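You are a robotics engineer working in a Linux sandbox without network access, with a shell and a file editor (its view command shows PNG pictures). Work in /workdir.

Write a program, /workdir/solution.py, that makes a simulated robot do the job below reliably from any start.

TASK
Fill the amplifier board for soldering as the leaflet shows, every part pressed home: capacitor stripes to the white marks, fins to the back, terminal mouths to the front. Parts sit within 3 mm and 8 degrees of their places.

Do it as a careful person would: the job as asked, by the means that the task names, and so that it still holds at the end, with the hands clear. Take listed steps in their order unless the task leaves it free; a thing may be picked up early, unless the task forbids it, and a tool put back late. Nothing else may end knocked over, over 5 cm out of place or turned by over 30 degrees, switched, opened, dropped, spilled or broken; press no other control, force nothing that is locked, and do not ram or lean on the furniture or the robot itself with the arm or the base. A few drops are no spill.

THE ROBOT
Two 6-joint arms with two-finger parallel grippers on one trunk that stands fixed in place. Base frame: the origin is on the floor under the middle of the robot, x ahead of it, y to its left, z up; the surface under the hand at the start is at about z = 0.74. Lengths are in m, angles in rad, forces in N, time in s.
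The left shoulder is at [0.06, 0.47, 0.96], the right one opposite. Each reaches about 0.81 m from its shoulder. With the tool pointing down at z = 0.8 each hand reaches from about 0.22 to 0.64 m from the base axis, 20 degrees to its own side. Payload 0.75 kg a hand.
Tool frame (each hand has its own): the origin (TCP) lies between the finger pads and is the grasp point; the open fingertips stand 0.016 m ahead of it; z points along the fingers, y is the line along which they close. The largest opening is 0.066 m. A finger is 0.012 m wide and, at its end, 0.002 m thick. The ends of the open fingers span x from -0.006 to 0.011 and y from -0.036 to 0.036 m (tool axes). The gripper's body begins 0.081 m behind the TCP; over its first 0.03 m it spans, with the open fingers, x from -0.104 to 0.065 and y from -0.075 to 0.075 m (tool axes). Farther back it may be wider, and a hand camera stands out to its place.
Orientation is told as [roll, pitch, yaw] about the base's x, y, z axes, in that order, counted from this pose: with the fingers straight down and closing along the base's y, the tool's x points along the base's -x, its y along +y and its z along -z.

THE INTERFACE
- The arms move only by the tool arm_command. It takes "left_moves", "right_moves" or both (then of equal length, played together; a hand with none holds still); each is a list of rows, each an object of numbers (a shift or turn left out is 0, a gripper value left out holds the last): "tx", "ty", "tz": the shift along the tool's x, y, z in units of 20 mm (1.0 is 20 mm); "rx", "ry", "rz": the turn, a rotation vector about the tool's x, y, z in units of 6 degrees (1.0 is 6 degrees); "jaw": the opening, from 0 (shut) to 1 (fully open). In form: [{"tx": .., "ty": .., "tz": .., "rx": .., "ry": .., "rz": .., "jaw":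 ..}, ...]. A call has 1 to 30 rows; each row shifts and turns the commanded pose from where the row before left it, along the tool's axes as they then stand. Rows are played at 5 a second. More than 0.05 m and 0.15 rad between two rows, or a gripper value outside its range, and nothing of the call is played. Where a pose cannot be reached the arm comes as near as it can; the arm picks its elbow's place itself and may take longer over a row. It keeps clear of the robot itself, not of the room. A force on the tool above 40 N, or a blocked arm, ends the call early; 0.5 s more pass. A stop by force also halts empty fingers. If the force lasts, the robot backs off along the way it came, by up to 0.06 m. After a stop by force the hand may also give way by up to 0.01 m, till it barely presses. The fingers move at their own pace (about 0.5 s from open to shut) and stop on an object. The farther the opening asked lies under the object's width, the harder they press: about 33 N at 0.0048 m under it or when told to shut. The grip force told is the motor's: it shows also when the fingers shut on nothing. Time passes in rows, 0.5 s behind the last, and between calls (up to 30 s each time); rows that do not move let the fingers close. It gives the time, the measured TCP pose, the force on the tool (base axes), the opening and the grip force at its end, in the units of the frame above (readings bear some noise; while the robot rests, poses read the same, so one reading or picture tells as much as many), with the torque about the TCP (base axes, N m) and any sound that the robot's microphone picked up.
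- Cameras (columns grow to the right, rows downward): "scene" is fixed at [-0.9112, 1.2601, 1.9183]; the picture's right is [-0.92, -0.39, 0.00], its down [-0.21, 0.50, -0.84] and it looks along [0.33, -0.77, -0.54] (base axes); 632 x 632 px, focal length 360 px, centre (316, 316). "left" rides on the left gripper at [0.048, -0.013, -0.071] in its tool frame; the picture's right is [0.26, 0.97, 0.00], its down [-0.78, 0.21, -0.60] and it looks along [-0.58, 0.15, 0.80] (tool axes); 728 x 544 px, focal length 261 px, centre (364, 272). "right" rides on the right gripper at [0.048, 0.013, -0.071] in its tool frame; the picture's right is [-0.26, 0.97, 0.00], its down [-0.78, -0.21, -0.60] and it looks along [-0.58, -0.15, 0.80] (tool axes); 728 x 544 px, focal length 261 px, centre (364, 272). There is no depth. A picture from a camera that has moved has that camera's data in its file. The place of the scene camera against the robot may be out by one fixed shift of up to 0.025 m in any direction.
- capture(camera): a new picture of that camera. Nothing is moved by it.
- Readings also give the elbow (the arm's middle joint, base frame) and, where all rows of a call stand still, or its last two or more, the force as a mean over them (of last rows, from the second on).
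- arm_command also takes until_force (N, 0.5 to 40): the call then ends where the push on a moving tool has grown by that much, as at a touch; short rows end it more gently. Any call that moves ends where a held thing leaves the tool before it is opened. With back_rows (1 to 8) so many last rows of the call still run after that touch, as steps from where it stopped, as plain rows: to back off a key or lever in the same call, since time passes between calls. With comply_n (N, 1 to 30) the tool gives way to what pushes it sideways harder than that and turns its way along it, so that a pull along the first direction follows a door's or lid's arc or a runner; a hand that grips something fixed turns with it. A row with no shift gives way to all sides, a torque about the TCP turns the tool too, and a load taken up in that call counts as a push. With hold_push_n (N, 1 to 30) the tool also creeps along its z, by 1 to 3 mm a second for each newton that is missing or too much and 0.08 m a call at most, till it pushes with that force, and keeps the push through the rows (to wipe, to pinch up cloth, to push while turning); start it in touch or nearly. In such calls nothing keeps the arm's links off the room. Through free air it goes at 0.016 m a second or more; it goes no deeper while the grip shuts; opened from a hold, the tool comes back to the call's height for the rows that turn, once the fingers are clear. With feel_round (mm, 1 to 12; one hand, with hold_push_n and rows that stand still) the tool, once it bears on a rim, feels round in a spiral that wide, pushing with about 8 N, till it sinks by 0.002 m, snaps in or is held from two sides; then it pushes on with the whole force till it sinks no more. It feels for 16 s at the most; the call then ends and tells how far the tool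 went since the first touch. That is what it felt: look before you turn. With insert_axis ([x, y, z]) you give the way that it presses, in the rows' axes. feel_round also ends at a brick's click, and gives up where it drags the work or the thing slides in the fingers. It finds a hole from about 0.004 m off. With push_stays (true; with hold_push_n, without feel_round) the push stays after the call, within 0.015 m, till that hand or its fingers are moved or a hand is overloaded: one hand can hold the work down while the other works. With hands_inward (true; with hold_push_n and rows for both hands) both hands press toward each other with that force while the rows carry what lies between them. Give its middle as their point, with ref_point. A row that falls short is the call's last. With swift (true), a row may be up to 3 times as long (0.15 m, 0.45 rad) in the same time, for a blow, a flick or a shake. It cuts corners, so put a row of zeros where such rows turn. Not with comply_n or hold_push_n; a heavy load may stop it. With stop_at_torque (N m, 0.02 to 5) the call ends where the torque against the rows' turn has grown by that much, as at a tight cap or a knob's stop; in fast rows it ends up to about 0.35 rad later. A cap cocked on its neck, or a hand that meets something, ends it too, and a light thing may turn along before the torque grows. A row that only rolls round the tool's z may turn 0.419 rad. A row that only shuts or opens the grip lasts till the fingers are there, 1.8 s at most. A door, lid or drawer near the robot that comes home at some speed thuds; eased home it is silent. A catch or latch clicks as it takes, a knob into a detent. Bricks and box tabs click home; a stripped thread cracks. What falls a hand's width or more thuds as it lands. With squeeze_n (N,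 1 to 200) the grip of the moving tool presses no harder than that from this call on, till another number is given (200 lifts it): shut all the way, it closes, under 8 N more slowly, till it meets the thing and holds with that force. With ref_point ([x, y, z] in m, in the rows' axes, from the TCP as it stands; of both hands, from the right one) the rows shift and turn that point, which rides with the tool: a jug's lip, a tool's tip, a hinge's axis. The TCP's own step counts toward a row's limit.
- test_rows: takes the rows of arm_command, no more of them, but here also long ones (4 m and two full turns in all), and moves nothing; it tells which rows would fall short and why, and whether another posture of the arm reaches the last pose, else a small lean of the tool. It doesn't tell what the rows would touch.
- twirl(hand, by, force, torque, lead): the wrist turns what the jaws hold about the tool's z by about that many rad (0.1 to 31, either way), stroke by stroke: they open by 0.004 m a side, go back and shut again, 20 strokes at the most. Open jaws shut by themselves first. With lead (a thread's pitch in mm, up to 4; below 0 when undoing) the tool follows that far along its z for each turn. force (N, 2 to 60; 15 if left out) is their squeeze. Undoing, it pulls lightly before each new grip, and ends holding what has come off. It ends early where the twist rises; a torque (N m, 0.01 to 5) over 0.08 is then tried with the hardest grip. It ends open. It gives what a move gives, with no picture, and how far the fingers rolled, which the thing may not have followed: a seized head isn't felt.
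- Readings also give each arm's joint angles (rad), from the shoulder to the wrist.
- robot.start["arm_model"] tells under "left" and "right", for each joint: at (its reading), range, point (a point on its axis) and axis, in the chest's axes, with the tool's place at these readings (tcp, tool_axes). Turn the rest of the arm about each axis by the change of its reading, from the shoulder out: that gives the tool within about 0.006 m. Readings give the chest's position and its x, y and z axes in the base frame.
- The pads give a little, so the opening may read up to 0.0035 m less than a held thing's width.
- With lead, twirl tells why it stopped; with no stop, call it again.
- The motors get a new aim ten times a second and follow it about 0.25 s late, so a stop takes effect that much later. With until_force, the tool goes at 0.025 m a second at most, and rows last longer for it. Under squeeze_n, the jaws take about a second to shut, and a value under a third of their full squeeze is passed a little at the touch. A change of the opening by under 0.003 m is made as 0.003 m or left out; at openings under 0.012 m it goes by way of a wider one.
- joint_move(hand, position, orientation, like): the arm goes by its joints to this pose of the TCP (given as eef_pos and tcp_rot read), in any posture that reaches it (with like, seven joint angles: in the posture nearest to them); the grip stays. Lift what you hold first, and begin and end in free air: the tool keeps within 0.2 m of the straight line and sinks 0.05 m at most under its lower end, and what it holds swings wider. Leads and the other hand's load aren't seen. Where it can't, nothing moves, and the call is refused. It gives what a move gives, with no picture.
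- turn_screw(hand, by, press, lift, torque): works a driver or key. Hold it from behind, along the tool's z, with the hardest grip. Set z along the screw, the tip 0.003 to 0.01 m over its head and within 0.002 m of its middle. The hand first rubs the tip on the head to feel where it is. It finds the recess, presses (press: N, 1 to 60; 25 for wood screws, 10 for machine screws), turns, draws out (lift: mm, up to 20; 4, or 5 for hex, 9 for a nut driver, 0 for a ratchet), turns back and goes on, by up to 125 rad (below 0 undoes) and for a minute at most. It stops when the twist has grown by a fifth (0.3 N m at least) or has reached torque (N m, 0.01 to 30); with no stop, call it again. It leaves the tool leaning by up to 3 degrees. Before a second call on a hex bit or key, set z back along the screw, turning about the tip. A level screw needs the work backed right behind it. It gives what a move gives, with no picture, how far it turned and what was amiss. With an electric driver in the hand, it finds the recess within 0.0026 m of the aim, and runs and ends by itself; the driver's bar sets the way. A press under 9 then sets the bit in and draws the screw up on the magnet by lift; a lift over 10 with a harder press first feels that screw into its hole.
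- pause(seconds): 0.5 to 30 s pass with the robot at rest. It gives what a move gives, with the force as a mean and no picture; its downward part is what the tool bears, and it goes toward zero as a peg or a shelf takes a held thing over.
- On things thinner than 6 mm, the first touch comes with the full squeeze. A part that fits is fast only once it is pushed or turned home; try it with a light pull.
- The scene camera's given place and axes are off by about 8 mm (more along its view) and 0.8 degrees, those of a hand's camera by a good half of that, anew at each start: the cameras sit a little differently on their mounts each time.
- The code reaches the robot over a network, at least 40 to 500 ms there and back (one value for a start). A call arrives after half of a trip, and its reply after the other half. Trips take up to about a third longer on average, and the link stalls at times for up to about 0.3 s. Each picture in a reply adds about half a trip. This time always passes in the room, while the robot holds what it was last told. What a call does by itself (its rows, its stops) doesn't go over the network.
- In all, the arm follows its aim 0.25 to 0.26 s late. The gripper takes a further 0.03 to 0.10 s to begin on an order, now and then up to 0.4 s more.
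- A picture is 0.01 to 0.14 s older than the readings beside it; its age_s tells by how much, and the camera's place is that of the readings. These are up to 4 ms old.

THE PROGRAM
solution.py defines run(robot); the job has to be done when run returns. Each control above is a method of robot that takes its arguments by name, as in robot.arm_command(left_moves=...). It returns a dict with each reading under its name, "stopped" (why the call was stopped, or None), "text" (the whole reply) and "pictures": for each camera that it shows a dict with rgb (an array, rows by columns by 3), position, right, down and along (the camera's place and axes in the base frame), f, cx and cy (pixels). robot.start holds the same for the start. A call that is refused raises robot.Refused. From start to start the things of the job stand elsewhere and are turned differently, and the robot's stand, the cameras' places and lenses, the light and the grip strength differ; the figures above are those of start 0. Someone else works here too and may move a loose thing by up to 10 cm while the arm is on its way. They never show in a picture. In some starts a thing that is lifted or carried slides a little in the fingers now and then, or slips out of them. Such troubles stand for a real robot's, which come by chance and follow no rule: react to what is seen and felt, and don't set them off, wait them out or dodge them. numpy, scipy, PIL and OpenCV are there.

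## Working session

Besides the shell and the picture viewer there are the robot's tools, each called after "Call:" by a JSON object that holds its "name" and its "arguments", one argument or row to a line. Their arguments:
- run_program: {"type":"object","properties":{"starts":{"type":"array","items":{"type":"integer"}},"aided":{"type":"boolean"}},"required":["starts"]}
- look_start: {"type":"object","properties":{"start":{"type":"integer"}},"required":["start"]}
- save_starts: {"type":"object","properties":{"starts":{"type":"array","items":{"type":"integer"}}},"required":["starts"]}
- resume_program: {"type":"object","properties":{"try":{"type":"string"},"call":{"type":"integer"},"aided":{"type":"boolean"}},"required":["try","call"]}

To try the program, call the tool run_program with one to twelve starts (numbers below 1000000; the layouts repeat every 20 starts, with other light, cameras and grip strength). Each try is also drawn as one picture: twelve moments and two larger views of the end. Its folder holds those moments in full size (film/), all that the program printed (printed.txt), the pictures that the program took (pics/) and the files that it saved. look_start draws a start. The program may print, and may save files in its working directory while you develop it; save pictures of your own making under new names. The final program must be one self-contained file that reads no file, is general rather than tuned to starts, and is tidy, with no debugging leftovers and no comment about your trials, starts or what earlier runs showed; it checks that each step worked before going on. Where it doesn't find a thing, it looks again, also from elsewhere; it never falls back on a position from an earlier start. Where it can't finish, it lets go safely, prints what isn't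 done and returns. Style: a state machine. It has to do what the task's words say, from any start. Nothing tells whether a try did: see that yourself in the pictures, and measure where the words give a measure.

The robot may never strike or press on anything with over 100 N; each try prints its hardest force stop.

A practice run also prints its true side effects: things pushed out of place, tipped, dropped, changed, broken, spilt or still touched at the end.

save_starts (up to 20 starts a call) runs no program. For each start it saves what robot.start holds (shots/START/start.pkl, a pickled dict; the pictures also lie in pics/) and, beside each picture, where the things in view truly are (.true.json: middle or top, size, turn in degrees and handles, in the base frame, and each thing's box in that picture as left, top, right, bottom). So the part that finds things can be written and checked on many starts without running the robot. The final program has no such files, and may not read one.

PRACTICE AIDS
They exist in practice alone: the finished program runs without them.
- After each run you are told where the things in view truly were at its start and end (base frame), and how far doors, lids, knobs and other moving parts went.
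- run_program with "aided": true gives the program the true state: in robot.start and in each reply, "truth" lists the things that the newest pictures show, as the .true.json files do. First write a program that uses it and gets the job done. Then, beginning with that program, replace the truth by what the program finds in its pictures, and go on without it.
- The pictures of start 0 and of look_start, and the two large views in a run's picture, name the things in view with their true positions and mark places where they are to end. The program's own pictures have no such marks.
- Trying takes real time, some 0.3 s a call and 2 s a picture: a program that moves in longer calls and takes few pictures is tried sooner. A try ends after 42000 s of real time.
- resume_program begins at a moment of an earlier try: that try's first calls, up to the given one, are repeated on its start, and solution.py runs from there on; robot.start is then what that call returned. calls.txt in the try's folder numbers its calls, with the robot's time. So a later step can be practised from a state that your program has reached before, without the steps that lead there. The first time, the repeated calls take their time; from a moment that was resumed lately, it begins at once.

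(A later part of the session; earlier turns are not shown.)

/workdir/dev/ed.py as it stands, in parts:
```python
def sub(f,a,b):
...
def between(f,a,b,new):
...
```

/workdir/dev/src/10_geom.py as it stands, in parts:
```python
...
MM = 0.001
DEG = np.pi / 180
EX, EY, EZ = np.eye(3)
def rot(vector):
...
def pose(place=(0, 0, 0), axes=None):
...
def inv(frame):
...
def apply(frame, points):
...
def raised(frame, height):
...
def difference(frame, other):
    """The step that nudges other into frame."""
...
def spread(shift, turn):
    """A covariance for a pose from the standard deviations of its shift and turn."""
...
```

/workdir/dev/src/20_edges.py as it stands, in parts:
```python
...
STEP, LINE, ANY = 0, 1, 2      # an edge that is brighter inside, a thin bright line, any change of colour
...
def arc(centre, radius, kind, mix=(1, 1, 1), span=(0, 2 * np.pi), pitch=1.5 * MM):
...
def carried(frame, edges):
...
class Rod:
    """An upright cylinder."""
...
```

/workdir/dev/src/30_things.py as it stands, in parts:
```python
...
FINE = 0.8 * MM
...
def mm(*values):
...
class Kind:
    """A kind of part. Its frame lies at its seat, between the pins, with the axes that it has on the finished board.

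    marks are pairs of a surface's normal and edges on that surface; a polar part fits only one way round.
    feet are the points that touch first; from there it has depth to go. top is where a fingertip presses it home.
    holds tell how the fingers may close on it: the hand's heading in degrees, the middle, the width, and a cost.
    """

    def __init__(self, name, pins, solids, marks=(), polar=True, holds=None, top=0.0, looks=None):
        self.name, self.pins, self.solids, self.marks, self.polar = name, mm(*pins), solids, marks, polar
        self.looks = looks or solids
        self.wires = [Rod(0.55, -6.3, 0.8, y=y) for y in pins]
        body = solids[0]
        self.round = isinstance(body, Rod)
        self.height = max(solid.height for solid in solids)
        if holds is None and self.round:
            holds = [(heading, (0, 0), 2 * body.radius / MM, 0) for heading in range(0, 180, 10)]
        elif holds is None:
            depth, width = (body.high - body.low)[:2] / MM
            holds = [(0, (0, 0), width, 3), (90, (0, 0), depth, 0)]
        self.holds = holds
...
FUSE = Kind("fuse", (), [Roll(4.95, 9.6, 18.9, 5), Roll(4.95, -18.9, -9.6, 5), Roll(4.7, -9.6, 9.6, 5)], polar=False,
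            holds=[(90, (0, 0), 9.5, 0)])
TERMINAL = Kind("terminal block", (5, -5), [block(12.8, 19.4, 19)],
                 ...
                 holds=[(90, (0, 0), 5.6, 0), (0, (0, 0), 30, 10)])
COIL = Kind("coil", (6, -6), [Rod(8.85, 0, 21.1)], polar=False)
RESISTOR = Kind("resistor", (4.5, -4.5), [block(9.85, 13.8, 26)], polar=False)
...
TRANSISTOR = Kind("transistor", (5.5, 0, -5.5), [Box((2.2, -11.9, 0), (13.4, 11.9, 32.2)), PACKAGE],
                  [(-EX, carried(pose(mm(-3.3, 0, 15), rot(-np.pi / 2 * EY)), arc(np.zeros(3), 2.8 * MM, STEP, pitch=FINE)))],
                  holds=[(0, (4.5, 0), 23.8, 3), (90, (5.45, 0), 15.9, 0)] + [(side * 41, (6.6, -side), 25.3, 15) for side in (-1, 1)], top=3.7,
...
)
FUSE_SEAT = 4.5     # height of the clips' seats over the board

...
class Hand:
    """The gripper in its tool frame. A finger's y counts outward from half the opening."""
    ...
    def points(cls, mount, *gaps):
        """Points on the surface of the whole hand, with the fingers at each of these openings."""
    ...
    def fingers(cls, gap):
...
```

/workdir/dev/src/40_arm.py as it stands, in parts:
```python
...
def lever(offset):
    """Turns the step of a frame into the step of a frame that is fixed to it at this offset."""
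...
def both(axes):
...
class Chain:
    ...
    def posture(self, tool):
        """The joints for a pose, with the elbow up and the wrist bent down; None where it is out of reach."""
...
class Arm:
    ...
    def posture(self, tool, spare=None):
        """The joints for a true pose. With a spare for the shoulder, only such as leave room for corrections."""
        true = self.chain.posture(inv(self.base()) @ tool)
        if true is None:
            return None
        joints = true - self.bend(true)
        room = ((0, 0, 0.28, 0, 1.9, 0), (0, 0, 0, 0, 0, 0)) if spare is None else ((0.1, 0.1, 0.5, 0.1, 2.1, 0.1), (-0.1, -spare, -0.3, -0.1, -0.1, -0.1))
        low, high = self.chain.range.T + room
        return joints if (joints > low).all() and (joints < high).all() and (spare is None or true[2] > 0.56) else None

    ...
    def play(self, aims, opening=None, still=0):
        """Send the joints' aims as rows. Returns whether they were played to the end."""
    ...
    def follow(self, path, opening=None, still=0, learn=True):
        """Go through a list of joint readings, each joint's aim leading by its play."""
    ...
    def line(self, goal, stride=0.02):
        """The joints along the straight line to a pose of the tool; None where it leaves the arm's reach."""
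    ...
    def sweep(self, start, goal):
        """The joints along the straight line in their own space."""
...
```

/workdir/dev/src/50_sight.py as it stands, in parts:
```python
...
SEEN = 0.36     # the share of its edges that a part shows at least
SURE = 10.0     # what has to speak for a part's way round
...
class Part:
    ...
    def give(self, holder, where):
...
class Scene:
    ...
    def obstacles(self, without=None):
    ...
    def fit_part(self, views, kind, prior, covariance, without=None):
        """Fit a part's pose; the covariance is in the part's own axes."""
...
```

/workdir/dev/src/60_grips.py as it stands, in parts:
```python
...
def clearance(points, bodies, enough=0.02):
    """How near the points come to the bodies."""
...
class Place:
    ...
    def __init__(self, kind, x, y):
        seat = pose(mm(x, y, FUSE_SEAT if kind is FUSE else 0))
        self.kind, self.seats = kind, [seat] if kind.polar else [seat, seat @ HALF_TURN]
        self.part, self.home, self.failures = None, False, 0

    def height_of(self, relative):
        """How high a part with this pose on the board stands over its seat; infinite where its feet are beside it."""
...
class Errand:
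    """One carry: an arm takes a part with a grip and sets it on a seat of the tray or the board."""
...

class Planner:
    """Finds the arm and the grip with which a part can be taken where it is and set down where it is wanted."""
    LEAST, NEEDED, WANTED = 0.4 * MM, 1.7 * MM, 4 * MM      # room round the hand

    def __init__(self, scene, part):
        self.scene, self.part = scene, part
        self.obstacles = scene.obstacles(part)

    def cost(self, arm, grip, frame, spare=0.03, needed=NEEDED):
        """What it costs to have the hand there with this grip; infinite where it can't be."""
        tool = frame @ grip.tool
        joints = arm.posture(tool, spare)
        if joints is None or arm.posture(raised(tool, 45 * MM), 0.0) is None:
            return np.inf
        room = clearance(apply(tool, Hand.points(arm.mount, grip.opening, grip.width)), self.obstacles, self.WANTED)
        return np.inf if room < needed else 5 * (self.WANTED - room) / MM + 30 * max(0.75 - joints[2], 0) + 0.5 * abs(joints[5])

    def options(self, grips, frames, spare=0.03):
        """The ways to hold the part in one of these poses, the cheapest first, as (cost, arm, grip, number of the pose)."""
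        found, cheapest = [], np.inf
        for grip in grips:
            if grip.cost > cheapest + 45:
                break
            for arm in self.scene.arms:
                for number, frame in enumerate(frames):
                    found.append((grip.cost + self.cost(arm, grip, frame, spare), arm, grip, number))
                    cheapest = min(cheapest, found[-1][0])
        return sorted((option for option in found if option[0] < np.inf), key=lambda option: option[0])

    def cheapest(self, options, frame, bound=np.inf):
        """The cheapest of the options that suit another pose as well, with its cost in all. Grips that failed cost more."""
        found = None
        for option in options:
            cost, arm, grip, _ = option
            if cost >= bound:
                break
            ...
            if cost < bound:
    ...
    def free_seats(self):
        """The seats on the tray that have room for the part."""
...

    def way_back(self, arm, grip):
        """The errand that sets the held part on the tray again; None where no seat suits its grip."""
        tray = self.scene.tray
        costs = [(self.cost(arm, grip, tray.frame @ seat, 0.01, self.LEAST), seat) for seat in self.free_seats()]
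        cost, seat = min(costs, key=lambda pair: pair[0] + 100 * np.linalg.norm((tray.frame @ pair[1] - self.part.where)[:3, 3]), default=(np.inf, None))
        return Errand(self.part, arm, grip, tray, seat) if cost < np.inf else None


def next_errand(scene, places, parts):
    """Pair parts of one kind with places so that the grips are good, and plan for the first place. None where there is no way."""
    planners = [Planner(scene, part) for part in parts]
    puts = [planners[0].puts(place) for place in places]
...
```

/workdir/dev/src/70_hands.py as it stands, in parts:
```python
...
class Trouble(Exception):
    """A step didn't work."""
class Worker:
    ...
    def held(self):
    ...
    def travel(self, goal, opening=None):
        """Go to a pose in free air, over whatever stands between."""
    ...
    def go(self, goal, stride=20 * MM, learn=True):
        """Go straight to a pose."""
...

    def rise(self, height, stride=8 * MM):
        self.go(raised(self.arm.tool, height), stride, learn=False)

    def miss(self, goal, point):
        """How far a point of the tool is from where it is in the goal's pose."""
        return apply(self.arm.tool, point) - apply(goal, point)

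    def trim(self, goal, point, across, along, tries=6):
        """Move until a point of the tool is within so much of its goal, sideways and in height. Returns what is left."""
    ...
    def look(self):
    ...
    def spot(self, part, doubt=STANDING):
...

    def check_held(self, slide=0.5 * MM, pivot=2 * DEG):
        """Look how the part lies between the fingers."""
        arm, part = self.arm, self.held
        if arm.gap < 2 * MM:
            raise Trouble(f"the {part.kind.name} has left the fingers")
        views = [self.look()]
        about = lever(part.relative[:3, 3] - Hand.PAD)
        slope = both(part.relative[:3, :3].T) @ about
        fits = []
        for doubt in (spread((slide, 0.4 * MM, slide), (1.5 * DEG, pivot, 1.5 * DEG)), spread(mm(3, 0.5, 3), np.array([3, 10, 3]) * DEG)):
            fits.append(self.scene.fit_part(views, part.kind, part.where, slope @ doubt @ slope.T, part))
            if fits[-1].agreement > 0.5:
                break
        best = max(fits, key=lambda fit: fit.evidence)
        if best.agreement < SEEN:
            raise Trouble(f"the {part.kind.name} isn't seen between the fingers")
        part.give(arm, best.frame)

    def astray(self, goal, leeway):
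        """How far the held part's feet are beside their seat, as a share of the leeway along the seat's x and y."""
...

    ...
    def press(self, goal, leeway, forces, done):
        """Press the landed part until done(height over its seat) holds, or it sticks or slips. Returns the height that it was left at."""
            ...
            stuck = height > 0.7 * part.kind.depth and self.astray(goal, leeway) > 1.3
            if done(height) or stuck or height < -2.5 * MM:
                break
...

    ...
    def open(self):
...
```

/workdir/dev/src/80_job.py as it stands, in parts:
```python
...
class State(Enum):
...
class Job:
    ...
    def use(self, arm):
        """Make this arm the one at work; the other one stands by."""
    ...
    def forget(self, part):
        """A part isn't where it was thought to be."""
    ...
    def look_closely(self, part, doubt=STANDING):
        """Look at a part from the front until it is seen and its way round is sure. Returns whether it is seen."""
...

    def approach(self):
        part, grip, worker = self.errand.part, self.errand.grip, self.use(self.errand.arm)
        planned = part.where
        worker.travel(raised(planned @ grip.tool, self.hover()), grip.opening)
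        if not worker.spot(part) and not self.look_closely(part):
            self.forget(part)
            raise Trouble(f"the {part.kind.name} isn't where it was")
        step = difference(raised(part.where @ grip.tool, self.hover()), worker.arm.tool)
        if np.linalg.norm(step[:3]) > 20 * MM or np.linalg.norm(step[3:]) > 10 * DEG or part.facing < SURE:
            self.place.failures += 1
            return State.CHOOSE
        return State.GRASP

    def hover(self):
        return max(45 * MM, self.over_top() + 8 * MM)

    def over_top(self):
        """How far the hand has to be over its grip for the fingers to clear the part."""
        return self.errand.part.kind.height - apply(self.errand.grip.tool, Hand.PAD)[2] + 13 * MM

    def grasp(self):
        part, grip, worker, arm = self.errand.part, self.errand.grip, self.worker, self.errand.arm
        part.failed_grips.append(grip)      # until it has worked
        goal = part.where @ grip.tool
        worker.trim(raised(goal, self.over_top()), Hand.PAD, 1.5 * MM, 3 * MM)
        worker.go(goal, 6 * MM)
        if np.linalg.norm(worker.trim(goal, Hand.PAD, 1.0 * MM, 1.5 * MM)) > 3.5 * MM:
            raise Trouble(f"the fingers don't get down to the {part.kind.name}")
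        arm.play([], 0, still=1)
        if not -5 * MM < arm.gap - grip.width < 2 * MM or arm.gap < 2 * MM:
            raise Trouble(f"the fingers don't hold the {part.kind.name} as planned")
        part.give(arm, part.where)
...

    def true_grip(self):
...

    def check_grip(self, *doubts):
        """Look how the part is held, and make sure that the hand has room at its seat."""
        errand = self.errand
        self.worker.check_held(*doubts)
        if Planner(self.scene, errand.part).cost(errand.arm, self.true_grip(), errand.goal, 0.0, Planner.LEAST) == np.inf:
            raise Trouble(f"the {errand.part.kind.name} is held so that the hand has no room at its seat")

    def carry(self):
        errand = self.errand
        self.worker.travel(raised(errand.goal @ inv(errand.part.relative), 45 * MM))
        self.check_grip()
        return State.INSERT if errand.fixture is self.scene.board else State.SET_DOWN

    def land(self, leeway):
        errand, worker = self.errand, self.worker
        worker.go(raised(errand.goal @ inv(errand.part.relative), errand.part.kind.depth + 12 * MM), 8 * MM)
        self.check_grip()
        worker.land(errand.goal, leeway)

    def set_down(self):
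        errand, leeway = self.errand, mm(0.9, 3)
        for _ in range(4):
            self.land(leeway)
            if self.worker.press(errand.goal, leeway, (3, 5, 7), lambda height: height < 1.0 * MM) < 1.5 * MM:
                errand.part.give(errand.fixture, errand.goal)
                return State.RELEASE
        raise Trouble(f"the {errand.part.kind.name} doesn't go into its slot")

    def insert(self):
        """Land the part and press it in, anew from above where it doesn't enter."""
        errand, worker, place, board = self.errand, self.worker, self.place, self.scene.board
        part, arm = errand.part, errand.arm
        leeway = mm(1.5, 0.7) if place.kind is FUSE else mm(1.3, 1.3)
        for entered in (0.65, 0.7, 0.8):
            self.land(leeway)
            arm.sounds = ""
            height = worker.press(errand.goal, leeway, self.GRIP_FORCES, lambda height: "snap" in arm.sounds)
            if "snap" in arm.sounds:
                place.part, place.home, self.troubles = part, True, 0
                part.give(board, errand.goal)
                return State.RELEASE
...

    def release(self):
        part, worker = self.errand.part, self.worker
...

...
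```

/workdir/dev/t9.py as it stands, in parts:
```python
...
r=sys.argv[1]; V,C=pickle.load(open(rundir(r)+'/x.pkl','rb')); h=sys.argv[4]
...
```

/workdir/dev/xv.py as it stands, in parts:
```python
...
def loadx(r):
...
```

```bash
cd /workdir/dev && cat lg.sh ed.py xv.py t9.py pl2.py mk.sh; ls /workdir; ls /workdir/tries 2>/dev/null | tail -8
```

```text
#!/bin/bash
# compact log; second arg: all
sed -E 's/ +/ /g; s/\[ /[/g; s/ \]/]/g' /workdir/runs/$1*/log.txt | awk -v all="$2" '/^ (appro|carry|grasp|inser|set_d|relea|push|exami|inspe) +v[0-9]/{ if (all=="") next; sub(/ [0-9.\/]+ mv/," mv"); print; next} {print}' | cut -c1-200
def sub(f,a,b):
    f='/workdir/dev/'+(f if '.' in f else [x for x in __import__('glob').glob('src/%s*'%f,root_dir='/workdir/dev')][0]); s=open(f).read(); assert s.count(a)==1,(f,a,s.count(a)); open(f,'w').write(s.replace(a,b))
def between(f,a,b,new):
    f='/workdir/dev/'+(f if '.' in f else [x for x in __import__('glob').glob('src/%s*'%f,root_dir='/workdir/dev')][0]); s=open(f).read(); assert s.count(a)==1,(f,a,s.count(a)); i=s.index(a); j=s.index(b,i) if b else len(s); open(f,'w').write(s[:i]+new+s[j:])
from core import *
import sys,glob,pickle
KINDS={k.name:k for k in(FUSE,)+PINNED}
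def rundir(r): return glob.glob('/workdir/runs/%s*'%r)[0]
def loadx(r):
    V,C=pickle.load(open(rundir(r)+'/x.pkl','rb'))
    P=sorted((p for p in glob.glob(rundir(r)+'/pics/*.png') if '/000_' not in p),key=lambda p:int(p.split('/')[-1].split('_')[0]))
    caps=[i+1 for i,c in enumerate(C) if c[0]=='capture']
    for v in V: v['path']=P[caps.index(v['n'])]
    return V,C
def rgb(d): return np.array(Image.open(d['path']).convert('RGB'))
def mkview(d): return View(dict(rgb=rgb(d),f=d['f'],cx=364,cy=272),d['camera'])
def zoom(d,P=None,half=60,s=3.5,ov=True,g=0.7,board=False):
    v=mkview(d); P=apply(d['tool'],mm(0,0,15)) if P is None else P
    u,w=v.project(np.array(P))[0]; M=np.array([[-s,0,s*u+half*s],[0,-s,s*w+half*s]]); n=int(2*half*s)
    im=((cv2.warpAffine(rgb(d),M,(n,n),flags=cv2.INTER_CUBIC)/255)**g*255).astype(np.uint8)
    def dots(Q,c):
        for p in v.project(Q)[0]@M[:,:2].T+M[:,2]:
            if np.abs(p).max()<1e4: cv2.circle(im,(int(p[0]*4),int(p[1]*4)),4,c,-1,cv2.LINE_AA,2)
    if ov:
        for name,F,held in d['parts']:
            if np.linalg.norm(F[:3,3]-P)>0.07: continue
            k=KINDS[name]; dots(apply(F,k.outline(apply(inv(F),v.camera[:3,3]))[::3,:3]),(255,255,0))
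            dots(apply(F,np.array([[0,y,-PIN_LENGTH] for y in k.pins]).reshape(-1,3)),(255,0,0))
    if board:
        for b in Board.solids[3:]: dots(apply(d['board'],b.edges(apply(inv(d['board']),v.camera[:3,3]))[:,:3]),(0,255,255))
    return im
if __name__=='__main__':
    V,_=loadx(sys.argv[1]); sel=eval(sys.argv[2]) if len(sys.argv)>2 else range(len(V)); kw=eval('dict(%s)'%(sys.argv[3] if len(sys.argv)>3 else ''))
    cols=kw.pop('cols',4); mont([('%d %s'%(i,V[i]['tag']),zoom(V[i],**kw)) for i in sel],cols=cols,rot=False)
from xv import *
r=sys.argv[1]; V,C=pickle.load(open(rundir(r)+'/x.pkl','rb')); h=sys.argv[4]
a,b=int(sys.argv[2]),int(sys.argv[3]); p0=None
np.set_printoptions(precision=1,suppress=True,linewidth=200)
for i in range(a,b):
    k,kw,rep=C[i]
    if k=='capture': print(i,'capture'); continue
    p=np.array(rep[h+'_eef_pos'])*1e3; q=np.array(rep[h+'_joint angles'])[JOINTS]*1e3
    if p0 is None: p0,q0=p,q
    rows=kw[h+'_moves']; s=np.sum([[r.get(x,0) for x in('tx','ty','tz')] for r in rows],0)*20
    print(i,len(rows),toolpose(rep,h)[:3,:3]@s,p-p0,q-q0,rep[h+'_ft_force'])
from core import *
import pickle,time
exec(open('xlib.py').read().split('class Rec')[0])
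class Fake:
    start=pickle.load(open('../shots/2/start.pkl','rb')); Refused=Exception
sc=Scene(Fake()); sc.tray.rough=pose((.565,0,.752)); sc.board.rough=pose((.574,0,.7918))
sc.parts=[Part(k,sc.tray,pose((x,y,.7645 if k is not FUSE else .7584),rot(EZ*np.pi*f))) for k,x,y,f in LAYOUT]
def desc(g):
    R=g.tool[:3,:3]; return 'heading %4.0f lean %3.0f h %2.0f w %2.0f'%(np.degrees(np.arctan2(-R[0,1],R[1,1])),np.degrees(np.arcsin(R[2,0]*-1)),apply(g.tool,Hand.PAD)[2]*1e3,g.width*1e3)
if __name__=='__main__':
  for step in LEAFLET:
    places=[Place(*p) for p in step]
    while places:
        kind=places[0].kind; t=time.time()
        e=next_errand(sc,[p for p in places if p.kind is kind],[p for p in sc.parts if p.kind is kind and p.holder is sc.tray]); part=e.part; P=Planner(sc,part)
        print('%-17s'%kind.name,places[0].seats[0][:2,3],part.where[:2,3],e.arm.name,desc(e.grip),'->',e.goal[:2,3],e.goal[0,0].round(),'costs %.0f %.0f %.0f'%(e.grip.cost,P.cost(e.arm,e.grip,part.where),P.cost(e.arm,e.grip,e.goal)),'t %.0f'%(time.time()-t),flush=True)
        part.give(e.fixture,e.goal)
        if e.fixture is sc.board:
            o=P.options(pushes(kind),[e.goal],PRESS_SPARE); print('      push',o[0][1].name,desc(o[0][2]),round(o[0][0]),len(o)); places.pop(0)
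#!/bin/bash
cd /workdir/dev; cat src/*.py "$@" > ../solution.py; cd ..; python3 -c "import solution"
dev
log.txt
pics
runs
shots
solution.py
start0
```

```bash
cd /workdir/dev && ./lg.sh 022_start9 all | grep -n -A14 '^transistor' | tail -40; head -c 600 core.py; ls ../runs | tail -8
```

```text
306:transistor [41. -20.] [75.8 280.] left hd -0 ln 3 h 9 -> [-156.2 40.] call 1164 t 3337
307- appro v246 mv 0.2 fit 0.47/0.20 [0.2 -0.2 0.2] [0.3 1.1 -0.] gap 31.5 ([0.646, 0.28], -90.0, 0, 0.758)
308- ! 1173 ['stopped in row 1 (left hand): the held thing left the tool; the commanded pose is now the measured one']
309- TROUBLE GRASP the arm was stopped call 1173
310- RECOVER -> CHOOSE 1176 home 13
311:transistor [41. -20.] [76. 279.8] left hd -0 ln 6 h 13 -> [-156.2 40.] call 1176 t 3386
312- appro v247 mv 0.4 fit 0.20/0.23/0.29/0.40/0.31/0.32 [0. 0. 0.] [0. 0. 0.] gap 31.5 ([0.647, 0.268], -5.0, 90, 0.765)
313- appro v248 mv 0.6 fit 0.14/0.11/0.26/0.23/0.32/0.37 [0. 0. 0.] [0. 0. 0.] gap 65.9 ([0.647, 0.268], -5.0, 90, 0.765)
314- appro v249 mv 0.2 fit 0.18/0.17/0.28/0.29/0.34/0.28 [0. 0. 0.] [0. 0. 0.] gap 65.9 ([0.647, 0.268], -5.0, 90, 0.765)
315- appro v250 mv 0.3 fit 0.15/0.12/0.20/0.32/0.18/0.25 [0. 0. 0.] [0. 0. 0.] gap 65.9 ([0.647, 0.268], -5.0, 90, 0.765)
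316- TROUBLE APPROACH the transistor isn't where it was call 1184
317- RECOVER -> CHOOSE 1187 home 13
318:transistor [41. -20.] [75.9 -209.8] right hd 41 ln 42 h 17 -> board call 1187 t 3407
319- appro v251 mv 0.4 fit 0.56/0.21 [-0.4 -0.2 0.5] [0. 0.6 -1.8] gap 33.7 ([0.646, -0.21], -90.0, 0, 0.758)
320- grasp v252 mv 0.5 fit 0.45/0.45 [0.1 -0.1 -0.4] [-0.7 1.2 1.3] gap 24.4 ([0.641, -0.211], -90.0, 1, 0.797)
321- carry v253 mv 0.9 fit 0.39/0.34 [0.5 0.3 -0.7] [1.4 0.6 1.6] gap 24.1 ([0.613, -0.014], -92.0, 2, 0.831)
322- inser v254 mv 0.4 fit 0.42/0.42 [-0.1 -0. 0.2] [0.1 -0.1 0.1] gap 24.1 ([0.618, -0.018], -90.0, 3, 0.803)
323- land [0.2 0.5 8.3] [0.2 -0.2 0.1] calls 3
324- inse 5:-0.3,0.8,5.0(5) 10:-0.6,0.2,0.5(14)S
325- relea v255 mv 0.4 fit 0.47/0.21 [-0.2 0. 0.4] [0.2 -1.6 -1.1] gap 33.0 ([0.618, -0.019], -90.0, 1, 0.785)
326-stock 17 1242 3535 big 76,350f big 76,210 medi76,-350
327-stock 17 1271 3599 big 76,350f big 76,210 medi76,-350
328-stock 17 1300 3661 big 76,350f big 76,210 medi76,-350
329-stock 17 1329 3728 big 76,350f big 76,210 medi76,-350
330-big capacitor [43. 66.] [76. 349.7] left hd 10 ln -0 h 9 -> [0. 205.] call 1329 t 3750
331- appro v312 mv 1.2 fit 0.57/0.50 [-1.4 0.2 0.1] [-0.2 1. 1.3] gap 37.9 ([0.64, 0.35], 90.0, 0, 0.758)
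332- grasp v313 mv 0.3 fit 0.77 [-0.1 -0. -0.1] [0.3 0.1 -0.3] gap 28.3 ([0.637, 0.351], 90.0, 0, 0.807)
import glob,os
_d=os.path.dirname(os.path.abspath(__file__))
for _f in sorted(glob.glob(_d+'/src/*.py')): exec(compile(open(_f).read(),_f,'exec'))
np.set_printoptions(precision=4,suppress=True,linewidth=200)
from mont import *
def pic(d): return list(d['pictures'].values())[0]
def campose(p): return pose(p['position'],Rotation.from_matrix(np.array([p['right'],p['down'],p['along']]).T).as_matrix())
def toolpose(d,h): return pose(d[h+'_eef_pos'],Rotation.from_euler('xyz',d[h+'_tcp_rot']).as_matrix()@np.diag([-1.,1,-1]))
def overlay(view,edges,scale=2,col=(255,255,0),img=None,crop=None):
    im=c021_start6
021_start8
022_start10
022_start2
022_start3
022_start6
022_start8
022_start9
```

```bash
cd /workdir/dev && python3 t9.py 022_start9 1163 1177 left; python3 - <<'E'
from xv import *
V,C=loadx('022_start9')
for i in range(1163,1177):
    k,kw,rep=C[i]; print(i,k,rep.get('t'),rep.get('left_finger_gap'),rep.get('left_finger_force'),rep.get('heard'),rep.get('stopped'),[r.get('jaw') for r in kw.get('left_moves',[]) if 'jaw' in r])
E
python3 xv.py 022_start9 '[246,247,248]' 'half=130,s=1.8,cols=3'
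```

```text
1163 capture
1164 13 [  9.5 297.1 -56.2] [0. 0. 0.] [0. 0. 0. 0. 0. 0.] [-1.7, 0.8, 0.9]
1165 capture
1166 1 [ -1.3  -3.7 -11. ] [ -3.6  -4.1 -15.7] [  9.  63. -75.   0.  50.   0.] [-8.5, 3.6, 1.2]
1167 1 [ 1.4  4.4 -2.8] [ -2.3  -1.1 -17.4] [  4.  68. -80.   0.  50.  -9.] [-7.3, 1.7, 0.3]
1168 1 [ 4.2 -0.7 23.6] [  0.4  -0.2 -11.6] [  2.  65. -91.   0.  52.   0.] [5.7, -1.8, -1.5]
1169 1 [ -5.7  -1.2 -18.9] [ -1.2   0.  -12.8] [  4.  65. -89.  -7.  59.   0.] [-6.9, 2.2, 0.7]
1170 7 [ -0.7  -1.6 -41.1] [ -0.4 -16.2 -32.6] [ 25.  89. -68.   7. -13.  -3.] [-1.9, -1.2, 12.6]
1171 2 [ 0.4  4.1 -3.7] [  0.6 -14.  -33. ] [ 21.  82. -51.   5. -28.  -3.] [0.2, -1.1, 17.1]
1172 2 [-1.8  4.5 -4.2] [  1.4 -16.5 -30.8] [ 25.  84. -61.   5. -23.  -3.] [5.5, -1.5, 4.5]
1173 2 [0. 0. 0.] [  1.8 -16.7 -30.8] [ 25.  84. -61.   5. -27.  -3.] [6.6, -2.7, 3.7]
1174 1 [0. 0. 0.] [  0.7 -16.1 -33.4] [ 23.  84. -52.   7. -30.  -3.] [5.6, -2.3, 0.3]
1175 8 [ 2.2  7.3 50.5] [  0.2 -10.9  22.8] [  19.   73. -222.   -3.  157.  -14.] [-5.7, 2.0, 0.1]
1176 5 [-0.2 15.7 -7.3] [ 2.2  8.9 -0.2] [ -3. -37.  75. -30. -61.   0.] [9.4, -2.4, -1.3]
1163 capture None None None None None []
1164 arm_command 1766.5 0.0315 0.2 None None [0.4818181818181818]
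1165 capture None None None None None []
1166 arm_command 1768.0 0.0315 0.1 None None []
1167 arm_command 1769.0 0.0315 0.0 None None []
1168 arm_command 1769.9 0.0315 0.0 None None []
1169 arm_command 1771.0 0.0315 0.1 None None []
1170 arm_command 1773.2 0.0328 4.5 None None []
1171 arm_command 1774.4 0.033 5.2 None None []
1172 arm_command 1775.8 0.0315 3.0 None stopped in row 1 (left hand): the held thing left the tool; the commanded pose is now the measured one []
1173 arm_command 1777.0 0.0315 2.7 None None []
1174 arm_command 1778.1 0.0405 0.3 None None [0.6136363636363636]
1175 arm_command 1780.5 0.0405 0.1 None None []
1176 arm_command 1786.4 0.0315 0.0 None None [0.4818181818181818]
```

View /tmp/m.png

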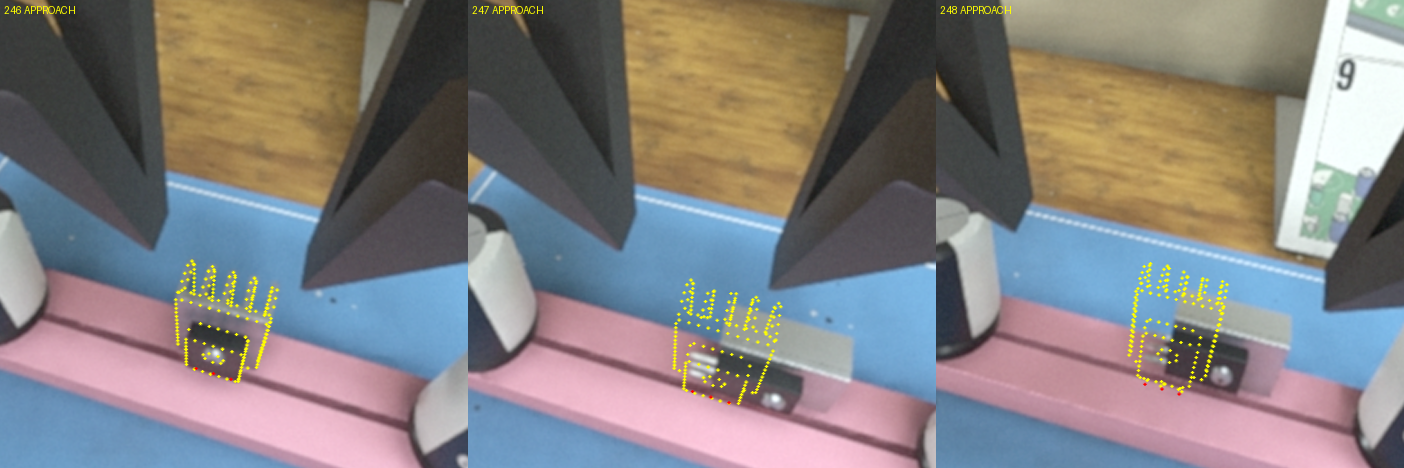

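```bash
cd /workdir/dev && for s in 2 3 6 8 9 10; do echo == $s; ./lg.sh 022_start$s | awk '/^[a-z]/{p=($1=="fuse"||$1=="coil")} p' | grep -v '^stock' | cut -c1-170 | head -22; done; python3 - <<'E'
import pickle,numpy as np
s=pickle.load(open('../shots/2/start.pkl','rb')); print(np.array(s['arm_model']['left']['range']).round(2).tolist())
E
```

```text
== 2
fuse [-43. 113.] [-105.6 45.4] left hd -90 ln -0 h 5 -> board call 59 t 130
 land [-0.7 0.4 4.4] [0.2 0.5 0.1] calls 13
 inse 5:-0.4,-0.4,2.1(8) 10:-0.3,-0.6,0.6(15) 14:-0.1,-0.4,-2.4(16)S
fuse [-43. 62.] [-105.7 -45.1] left hd 90 ln -21 h 6 -> board call 98 t 232
 TROUBLE GRASP the fuse is held so that the hand has no room at its seat call 111
 RECOVER -> CARRY 113 home 1
 land [0.6 0.2 2.] [0.1 -0.2 -0.] calls 4
 set_ 3:1.3,0.2,-0.1(5)
fuse [-43. 62.] [-105.3 -44.1] left hd 90 ln -21 h 6 -> board call 126 t 275
 land [-0.2 -0.7 4.3] [-0.3 0.1 0.2] calls 19
 inse 5:-0.4,0.2,3.1(9) 10:-0.0,0.2,1.4(14) 14:0.4,0.1,-3.0(17)S
coil [0. -108.] [0.1 -209.9] right hd 40 ln 12 h 13 -> board call 384 t 911
 land [0.6 -0.3 5.4] [0.1 -0.2 0.] calls 5
 inse 5:0.2,-0.2,1.1(7) 10:-0.2,-0.2,-2.2(12) 14:-1.3,-0.4,-5.1(15)S
coil [-43. -47.] [0.2 350.] left hd -50 ln 33 h 13 -> board call 412 t 1000
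 land [0. -0.4 7.5] [-0.1 -0.1 0.2] calls 5
 inse 5:0.3,0.1,4.6(9) 10:0.1,-0.1,2.9(14) 14:-0.9,-0.1,-1.1(17)S
== 3
fuse [-43. 113.] [-105.7 45.3] left hd -90 ln 6 h 5 -> board call 59 t 144
 land [0.2 -0.7 4.] [-0.3 -0.4 -0.2] calls 19
 inse 5:0.5,0.3,3.0(10) 10:0.1,0.2,0.7(13) 14:-0.2,0.2,-0.5(17) 18:-0.8,0.0,-5.3(18)
 TROUBLE INSERT the fuse is held so that the hand has no room at its seat call 100
 RECOVER -> LAY_DOWN 102 home 0
 LAY_DOWN -> CHOOSE 106 home 0
fuse [-43. 113.] [-105.7 -45.2] right hd -90 ln -21 h 6 -> [-105. 45.] call 106 t 305
 TROUBLE GRASP the fuse is held so that the hand has no room at its seat call 123
 RECOVER -> CARRY 125 home 0
 land [-0.8 -0.2 0.2] [-0.2 0.5 -0.1] calls 8
 set_ 3:-0.2,-0.2,-0.2(6)
fuse [-43. 113.] [-105. -45.] right hd -90 ln -21 h 6 -> [-105. 45.] call 142 t 377
 TROUBLE GRASP the fuse is held so that the hand has no room at its seat call 151
 RECOVER -> CARRY 153 home 0
 land [0.5 -0.4 1.5] [-0. -0.1 0.3] calls 5
 set_ 3:0.6,1.0,0.8(7)
fuse [-43. 113.] [-104.3 -46.2] right hd 90 ln 24 h 6 -> [-105. 45.] call 167 t 429
 land [-0.8 -0.2 -0.5] [0.2 -0.2 -0.2] calls 10
 set_ 3:-0.4,0.8,-0.7(7)
fuse [-43. 113.] [-104.8 45.1] left hd -90 ln 6 h 5 -> board call 200 t 497
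 land [0.1 0.5 4.7] [0.1 0.1 0.] calls 9
 inse 5:-0.1,-0.1,3.6(7) 10:-0.2,0.0,2.0(14) 14:-1.1,-0.1,-2.1(15)S
== 6
fuse [-43. 113.] [-105.6 45.4] left hd -90 ln 6 h 5 -> board call 59 t 158
 land [-0.1 0.5 5.2] [-0.1 0. 0.1] calls 4
 inse 5:-0.4,0.1,4.1(10) 10:-0.3,0.1,2.4(12) 14:-0.7,-0.0,-0.7(16)S
fuse [-43. 62.] [-105.7 -45.] right hd 90 ln 24 h 6 -> [-105. 45.] call 90 t 253
 land [0.6 -0.6 3.6] [-0.2 -0.1 0.1] calls 5
 set_ 3:-1.4,-0.6,0.5(2)
fuse [-43. 62.] [-106.1 45.] left hd -90 ln 18 h 6 -> board call 116 t 311
 land [0.1 -0.2 4.8] [-0.3 -0.2 0.] calls 9
 inse 5:0.3,0.2,3.4(11) 10:0.1,0.2,2.0(15) 14:-0.3,0.2,1.5(18) 18:-0.6,0.1,-2.2(19)S
coil [0. -108.] [0.2 -209.9] right hd 30 ln 12 h 13 -> board call 314 t 946
 land [1.3 -0.1 7.1] [0. -0.2 -0.4] calls 2
 inse 5:1.5,-0.5,4.0(8) 5:1.4,-0.3,2.3(10) 10:1.0,-0.3,-0.6(12)S
coil [-43. -47.] [0.2 350.] left hd -50 ln 33 h 13 -> board call 342 t 1038
 land [1.1 0.4 7.] [-0. -0.2 0.2] calls 5
 inse 5:0.9,0.6,5.3(8) 10:1.0,0.6,3.8(13) 14:0.6,0.7,-0.5(16)S
== 8
fuse [-43. 113.] [-105.6 45.4] left hd -90 ln 6 h 5 -> board call 59 t 129
 land [0.1 -0.7 4.2] [-0.2 -0.2 0.1] calls 12
 inse 5:0.7,0.1,4.0(8) 10:0.4,-0.1,2.8(16) 14:0.1,-0.3,-1.1(16) 18:-1.0,-0.5,-5.8(17)
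 TROUBLE INSERT the fuse is held so that the hand has no room at its seat call 99
 TROUBLE RECOVER the arm was stopped call 100
 TROUBLE RECOVER the arm was stopped call 101
 TROUBLE RECOVER the arm was stopped call 102
 TROUBLE RECOVER the arm was stopped call 103
 TROUBLE RECOVER the arm was stopped call 104
 TROUBLE RECOVER the arm was stopped call 105
 TROUBLE RECOVER the arm was stopped call 106
 TROUBLE RECOVER the arm was stopped call 107
 TROUBLE RECOVER the arm was stopped call 108
 TROUBLE RECOVER the arm was stopped call 109
 TROUBLE RECOVER the arm was stopped call 110
 TROUBLE RECOVER the arm was stopped call 111
 TROUBLE RECOVER the arm was stopped call 112
 TROUBLE RECOVER the arm was stopped call 113
 TROUBLE RECOVER the arm was stopped call 114
 TROUBLE RECOVER the arm was stopped call 115
 TROUBLE RECOVER the arm was stopped call 116
 TROUBLE RECOVER the arm was stopped call 117
== 9
fuse [-43. 113.] [-105.6 45.5] left hd -90 ln -0 h 5 -> board call 59 t 141
 land [0. -0.5 4.1] [0.1 -0. -0.1] calls 8
 inse 5:0.4,0.0,3.7(9) 10:0.1,-0.4,2.0(14) 14:0.3,-0.1,-0.9(16) 18:0.8,-0.0,-4.6(18)
 TROUBLE INSERT the fuse is held so that the hand has no room at its seat call 92
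 RECOVER -> LAY_DOWN 94 home 0
 LAY_DOWN -> CHOOSE 98 home 0
fuse [-43. 113.] [-105.6 -45.] left hd -90 ln 21 h 6 -> board call 98 t 272
 TROUBLE GRASP the fingers don't get down to the fuse call 108
 RECOVER -> CHOOSE 111 home 0
fuse [-43. 113.] [-105.8 -45.3] left hd 90 ln -21 h 6 -> board call 111 t 289
 land [-0.1 -0.4 4.8] [-0.3 -0.2 -0.] calls 8
 inse 5:0.3,-0.2,2.9(6) 10:0.9,-0.3,-1.6(10)S
coil [0. -108.] [0.2 -209.9] right hd 30 ln 15 h 13 -> board call 504 t 1386
 land [0.9 -0.9 5.4] [-0.1 -0. -0.2] calls 6
 inse 5:0.7,-0.4,4.0(8) 10:0.7,-0.5,2.3(16) 14:0.7,-0.5,-1.2(17)S
coil [-43. -47.] [0.3 350.] left hd -50 ln 30 h 13 -> board call 536 t 1486
 land [-0.5 -0.6 6.7] [-0. 0.1 0.4] calls 11
 inse 5:0.5,-1.0,5.5(8) 10:0.1,-1.1,4.9(13) 14:-3.1,-0.6,-1.4(14) 14:-1.7,-0.0,-4.7(12)
 push 5:0.1,-0.3,0.1(7)S
 PUSH -> CHOOSE 586 home 7
== 10
fuse [-43. 113.] [-105.6 45.4] left hd -90 ln 3 h 5 -> board call 59 t 132
 land [0.3 -0.4 3.1] [-0.2 -0. 0.1] calls 5
 inse 5:0.2,0.1,2.6(8) 10:0.3,0.3,1.9(14) 14:0.3,0.3,-1.8(15)S
fuse [-43. 62.] [-105.6 -45.1] left hd 90 ln -21 h 6 -> board call 88 t 202
 TROUBLE GRASP the fuse is held so that the hand has no room at its seat call 101
 RECOVER -> CARRY 103 home 1
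 land [0.3 0.3 2.3] [-0.1 -0.2 0.3] calls 15
 set_ 3:0.7,0.6,-0.8(6)
fuse [-43. 62.] [-105.6 44.5] left hd -90 ln 18 h 6 -> board call 127 t 264
 land [0.4 -0.3 4.7] [-0.3 -0.1 0.1] calls 7
 inse 5:0.4,0.4,2.2(10) 10:0.4,0.4,2.0(14) 14:0.3,0.6,-1.5(17)S
coil [0. -108.] [0.1 -209.9] right hd 30 ln 15 h 13 -> board call 389 t 904
 land [0.7 0.1 6.9] [0.1 -0.3 0.] calls 5
 inse 5:0.6,-0.2,4.6(8) 10:0.5,-0.6,3.4(15) 14:0.1,-0.8,1.8(18) 18:-1.6,-0.5,-4.7(18)S
coil [-43. -47.] [0.2 350.] left hd -50 ln 33 h 13 -> board call 419 t 993
 land [-0.5 -0.1 6.8] [0.1 -0.2 -0.1] calls 10
 inse 5:0.9,0.1,6.1(8) 10:0.7,0.1,4.4(11) 14:-0.9,0.3,-1.1(15) 18:-2.0,0.5,-6.1(19)S
[[-3.05, 3.05], [-1.82, 1.22], [0.0, 0.0], [0.03, 3.11], [-3.05, 3.05], [-1.83, 2.2], [-3.05, 3.05]]
```

```bash
cd /workdir/dev && mkdir -p old/v22 && cp src/* old/v22/ && python3 - <<'E'
from ed import *
sub('30',"carried(pose(mm(-3.3, 0, 15), rot(-np.pi / 2 * EY)), arc(np.zeros(3), 2.8 * MM, STEP, pitch=FINE)))",
 "carried(pose(mm(-2.7, 0, 15), rot(-np.pi / 2 * EY)), arc(np.zeros(3), 2.8 * MM, STEP, span=(-1.9, 1.9), pitch=FINE)))")
sub('40',"(spare is None or true[2] > 0.56)","(spare is None or true[2] > 0.6)")
between('60',"class Planner:","    def options(",'''class Planner:
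    """Finds the arm and the grip with which a part can be taken where it is and set down where it is wanted."""
    NEEDED, WANTED = 1.7 * MM, 4 * MM      # room round the hand

    def __init__(self, scene, part):
        self.scene, self.part = scene, part
        self.obstacles = scene.obstacles(part)

    def hover(self, grip):
        """How far over a grip the hand moves freely, with the fingers well over the part."""
        return max(40 * MM, self.part.kind.height - apply(grip.tool, Hand.PAD)[2] + 20 * MM)

    def room(self, arm, grip, frame, opening=None, spare=None):
        """The room round the hand when it has this grip on the part in this pose; none where the arm can't get there."""
        tool = frame @ grip.tool
        if arm.posture(tool, spare) is None or arm.posture(raised(tool, self.hover(grip))) is None:
            return -np.inf
        return clearance(apply(tool, Hand.points(arm.mount, opening or grip.opening, grip.width)), self.obstacles, self.WANTED)

    def cost(self, arm, grip, frame, spare=0.03):
        room = self.room(arm, grip, frame, spare=spare)
        if room < self.NEEDED:
            return np.inf
        joints = arm.posture(frame @ grip.tool)
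        return 5 * (self.WANTED - room) / MM + 70 * max(0.85 - joints[2], 0) + 0.5 * abs(joints[5])

    def widest_opening(self, arm, grip):
        wider = (min(grip.opening + more, Hand.OPENING) for more in mm(8, 4))
        return next((opening for opening in wider if self.room(arm, grip, self.part.where, opening) >= self.WANTED), grip.opening)

''')
between('60',"    def way_back(","\n\ndef next_errand",'''    def way_back(self, arm, grip):
        """The errand that sets the held part on the tray again; None where no seat suits its grip."""
        tray = self.scene.tray

        def merit(seat):
            frame = tray.frame @ seat
            return self.room(arm, grip, frame) + 3 * MM * (self.cost(arm, grip, frame) < np.inf) - 0.02 * np.linalg.norm((frame - self.part.where)[:3, 3])

        seats = [seat for seat in self.free_seats() if self.room(arm, grip, tray.frame @ seat) > -2.5 * MM]
        return Errand(self.part, arm, grip, tray, max(seats, key=merit)) if seats else None
''')
between('70',"    def rise(","    def miss(",'''    def rise(self, height, stride=8 * MM):
        """Go straight up; at the end of the arm's reach, by the shoulder alone."""
        arm = self.arm
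        path = arm.line(raised(arm.tool, height), stride) or arm.sweep(arm.joints, arm.joints - 1.7 * height * np.eye(6)[1])
        if not arm.follow(path, learn=False):
            raise Trouble("the arm was stopped as it rose")

''')
between('70',"    def check_held(","    def astray(",'''    def check_held(self, slide=0.5 * MM, pivot=2 * DEG):
        """Look how the part lies between the fingers. Returns whether it is seen."""
        arm, part = self.arm, self.held
        if arm.gap < 2 * MM:
            raise Trouble(f"the {part.kind.name} has left the fingers")
        views = [self.look()]
        slope = both(part.relative[:3, :3].T) @ lever(part.relative[:3, 3] - Hand.PAD)
        doubts = (spread((slide, 0.4 * MM, slide), (1.5 * DEG, pivot, 1.5 * DEG)), spread(mm(3, 0.5, 3), np.array([3, 10, 3]) * DEG))
        fits = (self.scene.fit_part(views, part.kind, part.where, slope @ doubt @ slope.T, part) for doubt in doubts)
        fit = next(fits)
        if fit.agreement < 0.5:
            slid = next(fits)
            fit = slid if slid.agreement > fit.agreement + 0.08 else fit
        if fit.agreement > SEEN:
            part.give(arm, fit.frame)
        return fit.agreement > SEEN

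''')
sub('70',"if done(height) or stuck or height < -2.5 * MM:","if done(height) or stuck or height < -0.4 * MM:")
between('80',"    def approach(self):","        arm.play([], 0, still=1)",'''    def approach(self):
        part, grip, worker = self.errand.part, self.errand.grip, self.use(self.errand.arm)
        worker.travel(raised(part.where @ grip.tool, self.hover()), self.planner().widest_opening(worker.arm, grip))
        if not worker.spot(part) and not self.look_closely(part):
            self.forget(part)
            raise Trouble(f"the {part.kind.name} isn't where it was")
        step = difference(raised(part.where @ grip.tool, self.hover()), worker.arm.tool)
        if np.linalg.norm(step[:3]) > 20 * MM or np.linalg.norm(step[3:]) > 10 * DEG or part.facing < SURE:
            self.place.failures += 1
            return State.CHOOSE
        return State.GRASP

    def planner(self):
        return Planner(self.scene, self.errand.part)

    def hover(self):
        return self.planner().hover(self.errand.grip)

    def grasp(self):
        part, grip, worker, arm = self.errand.part, self.errand.grip, self.worker, self.errand.arm
        part.failed_grips.append(grip)      # until it has worked
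        goal, top = part.where @ grip.tool, part.kind.height - apply(grip.tool, Hand.PAD)[2]
        worker.trim(raised(goal, top + 19 * MM), Hand.PAD, 1.5 * MM, 4 * MM)
        if top > 8 * MM:
            worker.go(raised(goal, top - 4 * MM), 6 * MM)
            if worker.miss(goal, Hand.PAD)[2] > top + 2 * MM:
                raise Trouble(f"a finger stands on the {part.kind.name}")
        worker.go(goal, 6 * MM)
        if np.linalg.norm(worker.trim(goal, Hand.PAD, 1.0 * MM, 1.5 * MM)) > 3.5 * MM:
            raise Trouble(f"the fingers don't get down to the {part.kind.name}")
''')
between('80',"    def check_grip(","    def release(self):",'''    def check_grip(self, *doubts):
        """Look how the part is held. For the board it has to be seen, and held so that the hand has room there."""
        errand = self.errand
        seen = self.worker.check_held(*doubts)
        if errand.fixture is self.scene.board and not seen:
            raise Trouble(f"the {errand.part.kind.name} isn't seen between the fingers")
        if self.planner().room(errand.arm, self.true_grip(), errand.goal) < (-0.5 if errand.fixture is self.scene.board else -3.5) * MM:
            raise Trouble(f"the {errand.part.kind.name} is held so that the hand has no room at its seat")

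    def carry(self):
        errand = self.errand
        self.worker.travel(raised(errand.goal @ inv(errand.part.relative), self.hover()))
        self.check_grip()
        return State.INSERT if errand.fixture is self.scene.board else State.SET_DOWN

    def land(self, leeway):
        errand, worker = self.errand, self.worker
        worker.go(raised(errand.goal @ inv(errand.part.relative), errand.part.kind.depth + 12 * MM), 8 * MM)
        self.check_grip()
        worker.land(errand.goal, leeway)

    def set_down(self):
        errand, leeway = self.errand, mm(0.9, 3)
        for low_enough in mm(1.5, 1.5, 2.5, 3.5):
            self.land(leeway)
            if self.worker.press(errand.goal, leeway, (3, 5, 7), lambda height: height < 1.0 * MM) < low_enough:
                errand.part.give(errand.fixture, errand.goal)
                return State.RELEASE
        raise Trouble(f"the {errand.part.kind.name} doesn't go into its slot")

    def insert(self):
        """Land the part and press it in, anew from above where it doesn't enter."""
        errand, worker, place, board = self.errand, self.worker, self.place, self.scene.board
        part, arm = errand.part, errand.arm
        for entered in (0.65, 0.7, 0.8):
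            self.land(part.kind.leeway)
            arm.sounds = ""
            forces = [force for force in self.GRIP_FORCES if force <= part.kind.firmness]
            height = worker.press(errand.goal, part.kind.leeway, forces, lambda height: "snap" in arm.sounds)
            if "snap" in arm.sounds:
                place.part, place.home, self.troubles = part, True, 0
                part.give(board, errand.seat_pose())
                return State.RELEASE
            part.give(arm, raised(part.where, max(2 * MM - height, 0)))     # it may have slipped between the fingers
            seen = worker.check_held(2 * MM, 4 * DEG)
            slope = (inv(errand.goal) @ part.where)[2, 1]
            if part.kind is FUSE and abs(slope) > 1.5 * DEG:        # its higher end lies on the clip's end stop
                errand.seat = errand.seat @ pose(-0.45 * MM * np.sign(slope) * EY)
            elif seen and place.height_of(inv(board.frame) @ part.where) < entered * part.kind.depth:
                place.part = part
                part.give(board, part.where)
                return State.RELEASE
        part.facing = 0.0
        raise Trouble(f"the {part.kind.name} doesn't go in")

'''.replace("errand.seat_pose()","errand.goal"))
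sub('30','''    holds tell how the fingers may close on it: the hand's heading in degrees, the middle, the width, and a cost.
    """

    def __init__(self, name, pins, solids, marks=(), polar=True, holds=None, top=0.0, looks=None):
        self.name, self.pins, self.solids, self.marks, self.polar = name, mm(*pins), solids, marks, polar
''','''    holds tell how the fingers may close on it: the hand's heading in degrees, the middle, the width, and a cost.
    firmness is the push that it bears between the fingers; leeway is how far beside its seat it still goes in.
    """

    def __init__(self, name, pins, solids, marks=(), polar=True, holds=None, top=0.0, looks=None, firmness=22):
        self.name, self.pins, self.solids, self.marks, self.polar = name, mm(*pins), solids, marks, polar
        self.firmness, self.leeway = firmness, mm(1.05, 1.05) if pins else mm(1.5, 0.55)
''')
sub('30',"holds=[(90, (0, 0), 9.5, 0)])","holds=[(90, (0, 0), 9.5, 0)], firmness=18)")
sub('30',"[Rod(8.85, 0, 21.1)], polar=False)","[Rod(8.85, 0, 21.1)], polar=False, firmness=14)")
sub('30',"FUSE_SEAT = 4.5     # height of the clips' seats over the board","FUSE_SEAT = mm(0, 0.25, 4.5)     # where a fuse lies in its clips, from the middle of their print")
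sub('60',"seat = pose(mm(x, y, FUSE_SEAT if kind is FUSE else 0))","seat = pose(mm(x, y, 0) + FUSE_SEAT * (kind is FUSE))")
E
grep -n "FUSE_SEAT\|LEAST\|over_top" src/*; time python3 pl2.py
```

```text
src/30_things.py:123:FUSE_SEAT = mm(0, 0.25, 4.5)     # where a fuse lies in its clips, from the middle of their print
src/60_grips.py:68:        seat = pose(mm(x, y, 0) + FUSE_SEAT * (kind is FUSE))
fuse              [-0.04  0.11] [0.46 0.04] left heading  -90 lean   9 h  5 w 10 -> [0.53 0.11] 1.0 costs 9 0 9 t 1
      push left heading  -30 lean   6 h 15 w  0 9 200
fuse              [-0.04  0.06] [ 0.46 -0.04] left heading  -90 lean  24 h  6 w 10 -> [0.46 0.04] 1.0 costs 24 19 6 t 1
fuse              [-0.04  0.06] [0.46 0.04] left heading  -90 lean  18 h  6 w 10 -> [0.53 0.06] 1.0 costs 18 1 18 t 0
      push left heading  -45 lean  15 h 16 w  0 16 161
terminal block    [-0.04 -0.08] [ 0.49 -0.21] right heading   -0 lean  15 h 13 w 19 -> [ 0.53 -0.08] 1.0 costs 21 0 0 t 1
      push right heading   45 lean  12 h 25 w  0 13 169
terminal block    [-0.04 -0.12] [ 0.56 -0.28] right heading  -90 lean  -6 h  9 w 13 -> [ 0.53 -0.12] 1.0 costs 9 1 3 t 1
      push right heading   30 lean   6 h 24 w  0 7 205
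relay             [ 0.04 -0.11] [ 0.64 -0.28] right heading   -0 lean  -9 h  9 w 29 -> [ 0.49 -0.23] 1.0 costs 15 4 0 t 1
relay             [ 0.04 -0.11] [ 0.49 -0.23] right heading  180 lean -30 h 13 w 29 -> [ 0.62 -0.11] 1.0 costs 39 1 2 t 0
      push right heading   30 lean  27 h 31 w  0 27 77
rectifier         [0.   0.11] [0.49 0.35] left heading   90 lean -27 h  9 w  6 -> [0.57 0.11] 1.0 costs 30 1 4 t 1
      push left heading  -30 lean  18 h 27 w  0 18 128
coil              [ 0.   -0.11] [ 0.56 -0.21] right heading   30 lean  18 h 13 w 18 -> [ 0.57 -0.11] 1.0 costs 21 0 0 t 16
      push right heading   30 lean  18 h 27 w  0 18 125
coil              [-0.04 -0.05] [0.56 0.35] left heading  -50 lean  36 h 13 w 18 -> [ 0.53 -0.05] 1.0 costs 39 1 3 t 8
      push right heading   45 lean  18 h 27 w  0 19 162
resistor          [ 0. -0.] [ 0.49 -0.28] right heading   -0 lean  54 h 13 w 14 -> [ 0.57 -0.  ] 1.0 costs 60 1 6 t 7
      push right heading   45 lean  36 h 32 w  0 36 90
resistor          [0.   0.03] [0.56 0.28] left heading   -0 lean  45 h 13 w 14 -> [0.57 0.03] 1.0 costs 51 1 2 t 2
      push left heading  -45 lean  30 h 32 w  0 32 95
resistor          [ 0.   -0.03] [ 0.56 -0.35] right heading   -0 lean  45 h 13 w 14 -> [ 0.57 -0.03] 1.0 costs 51 1 2 t 4
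      push right heading   45 lean  30 h 32 w  0 30 94Traceback (most recent call last):
  File "/workdir/dev/pl2.py", line 15, in <module>
    e=next_errand(sc,[p for p in places if p.kind is kind],[p for p in sc.parts if p.kind is kind and p.holder is sc.tray]); part=e.part; P=Planner(sc,part)
                                                                                                                                  ^^^^^^
AttributeError: 'NoneType' object has no attribute 'part'

real	0m53.534s
user	0m53.415s
sys	0m0.071s
```

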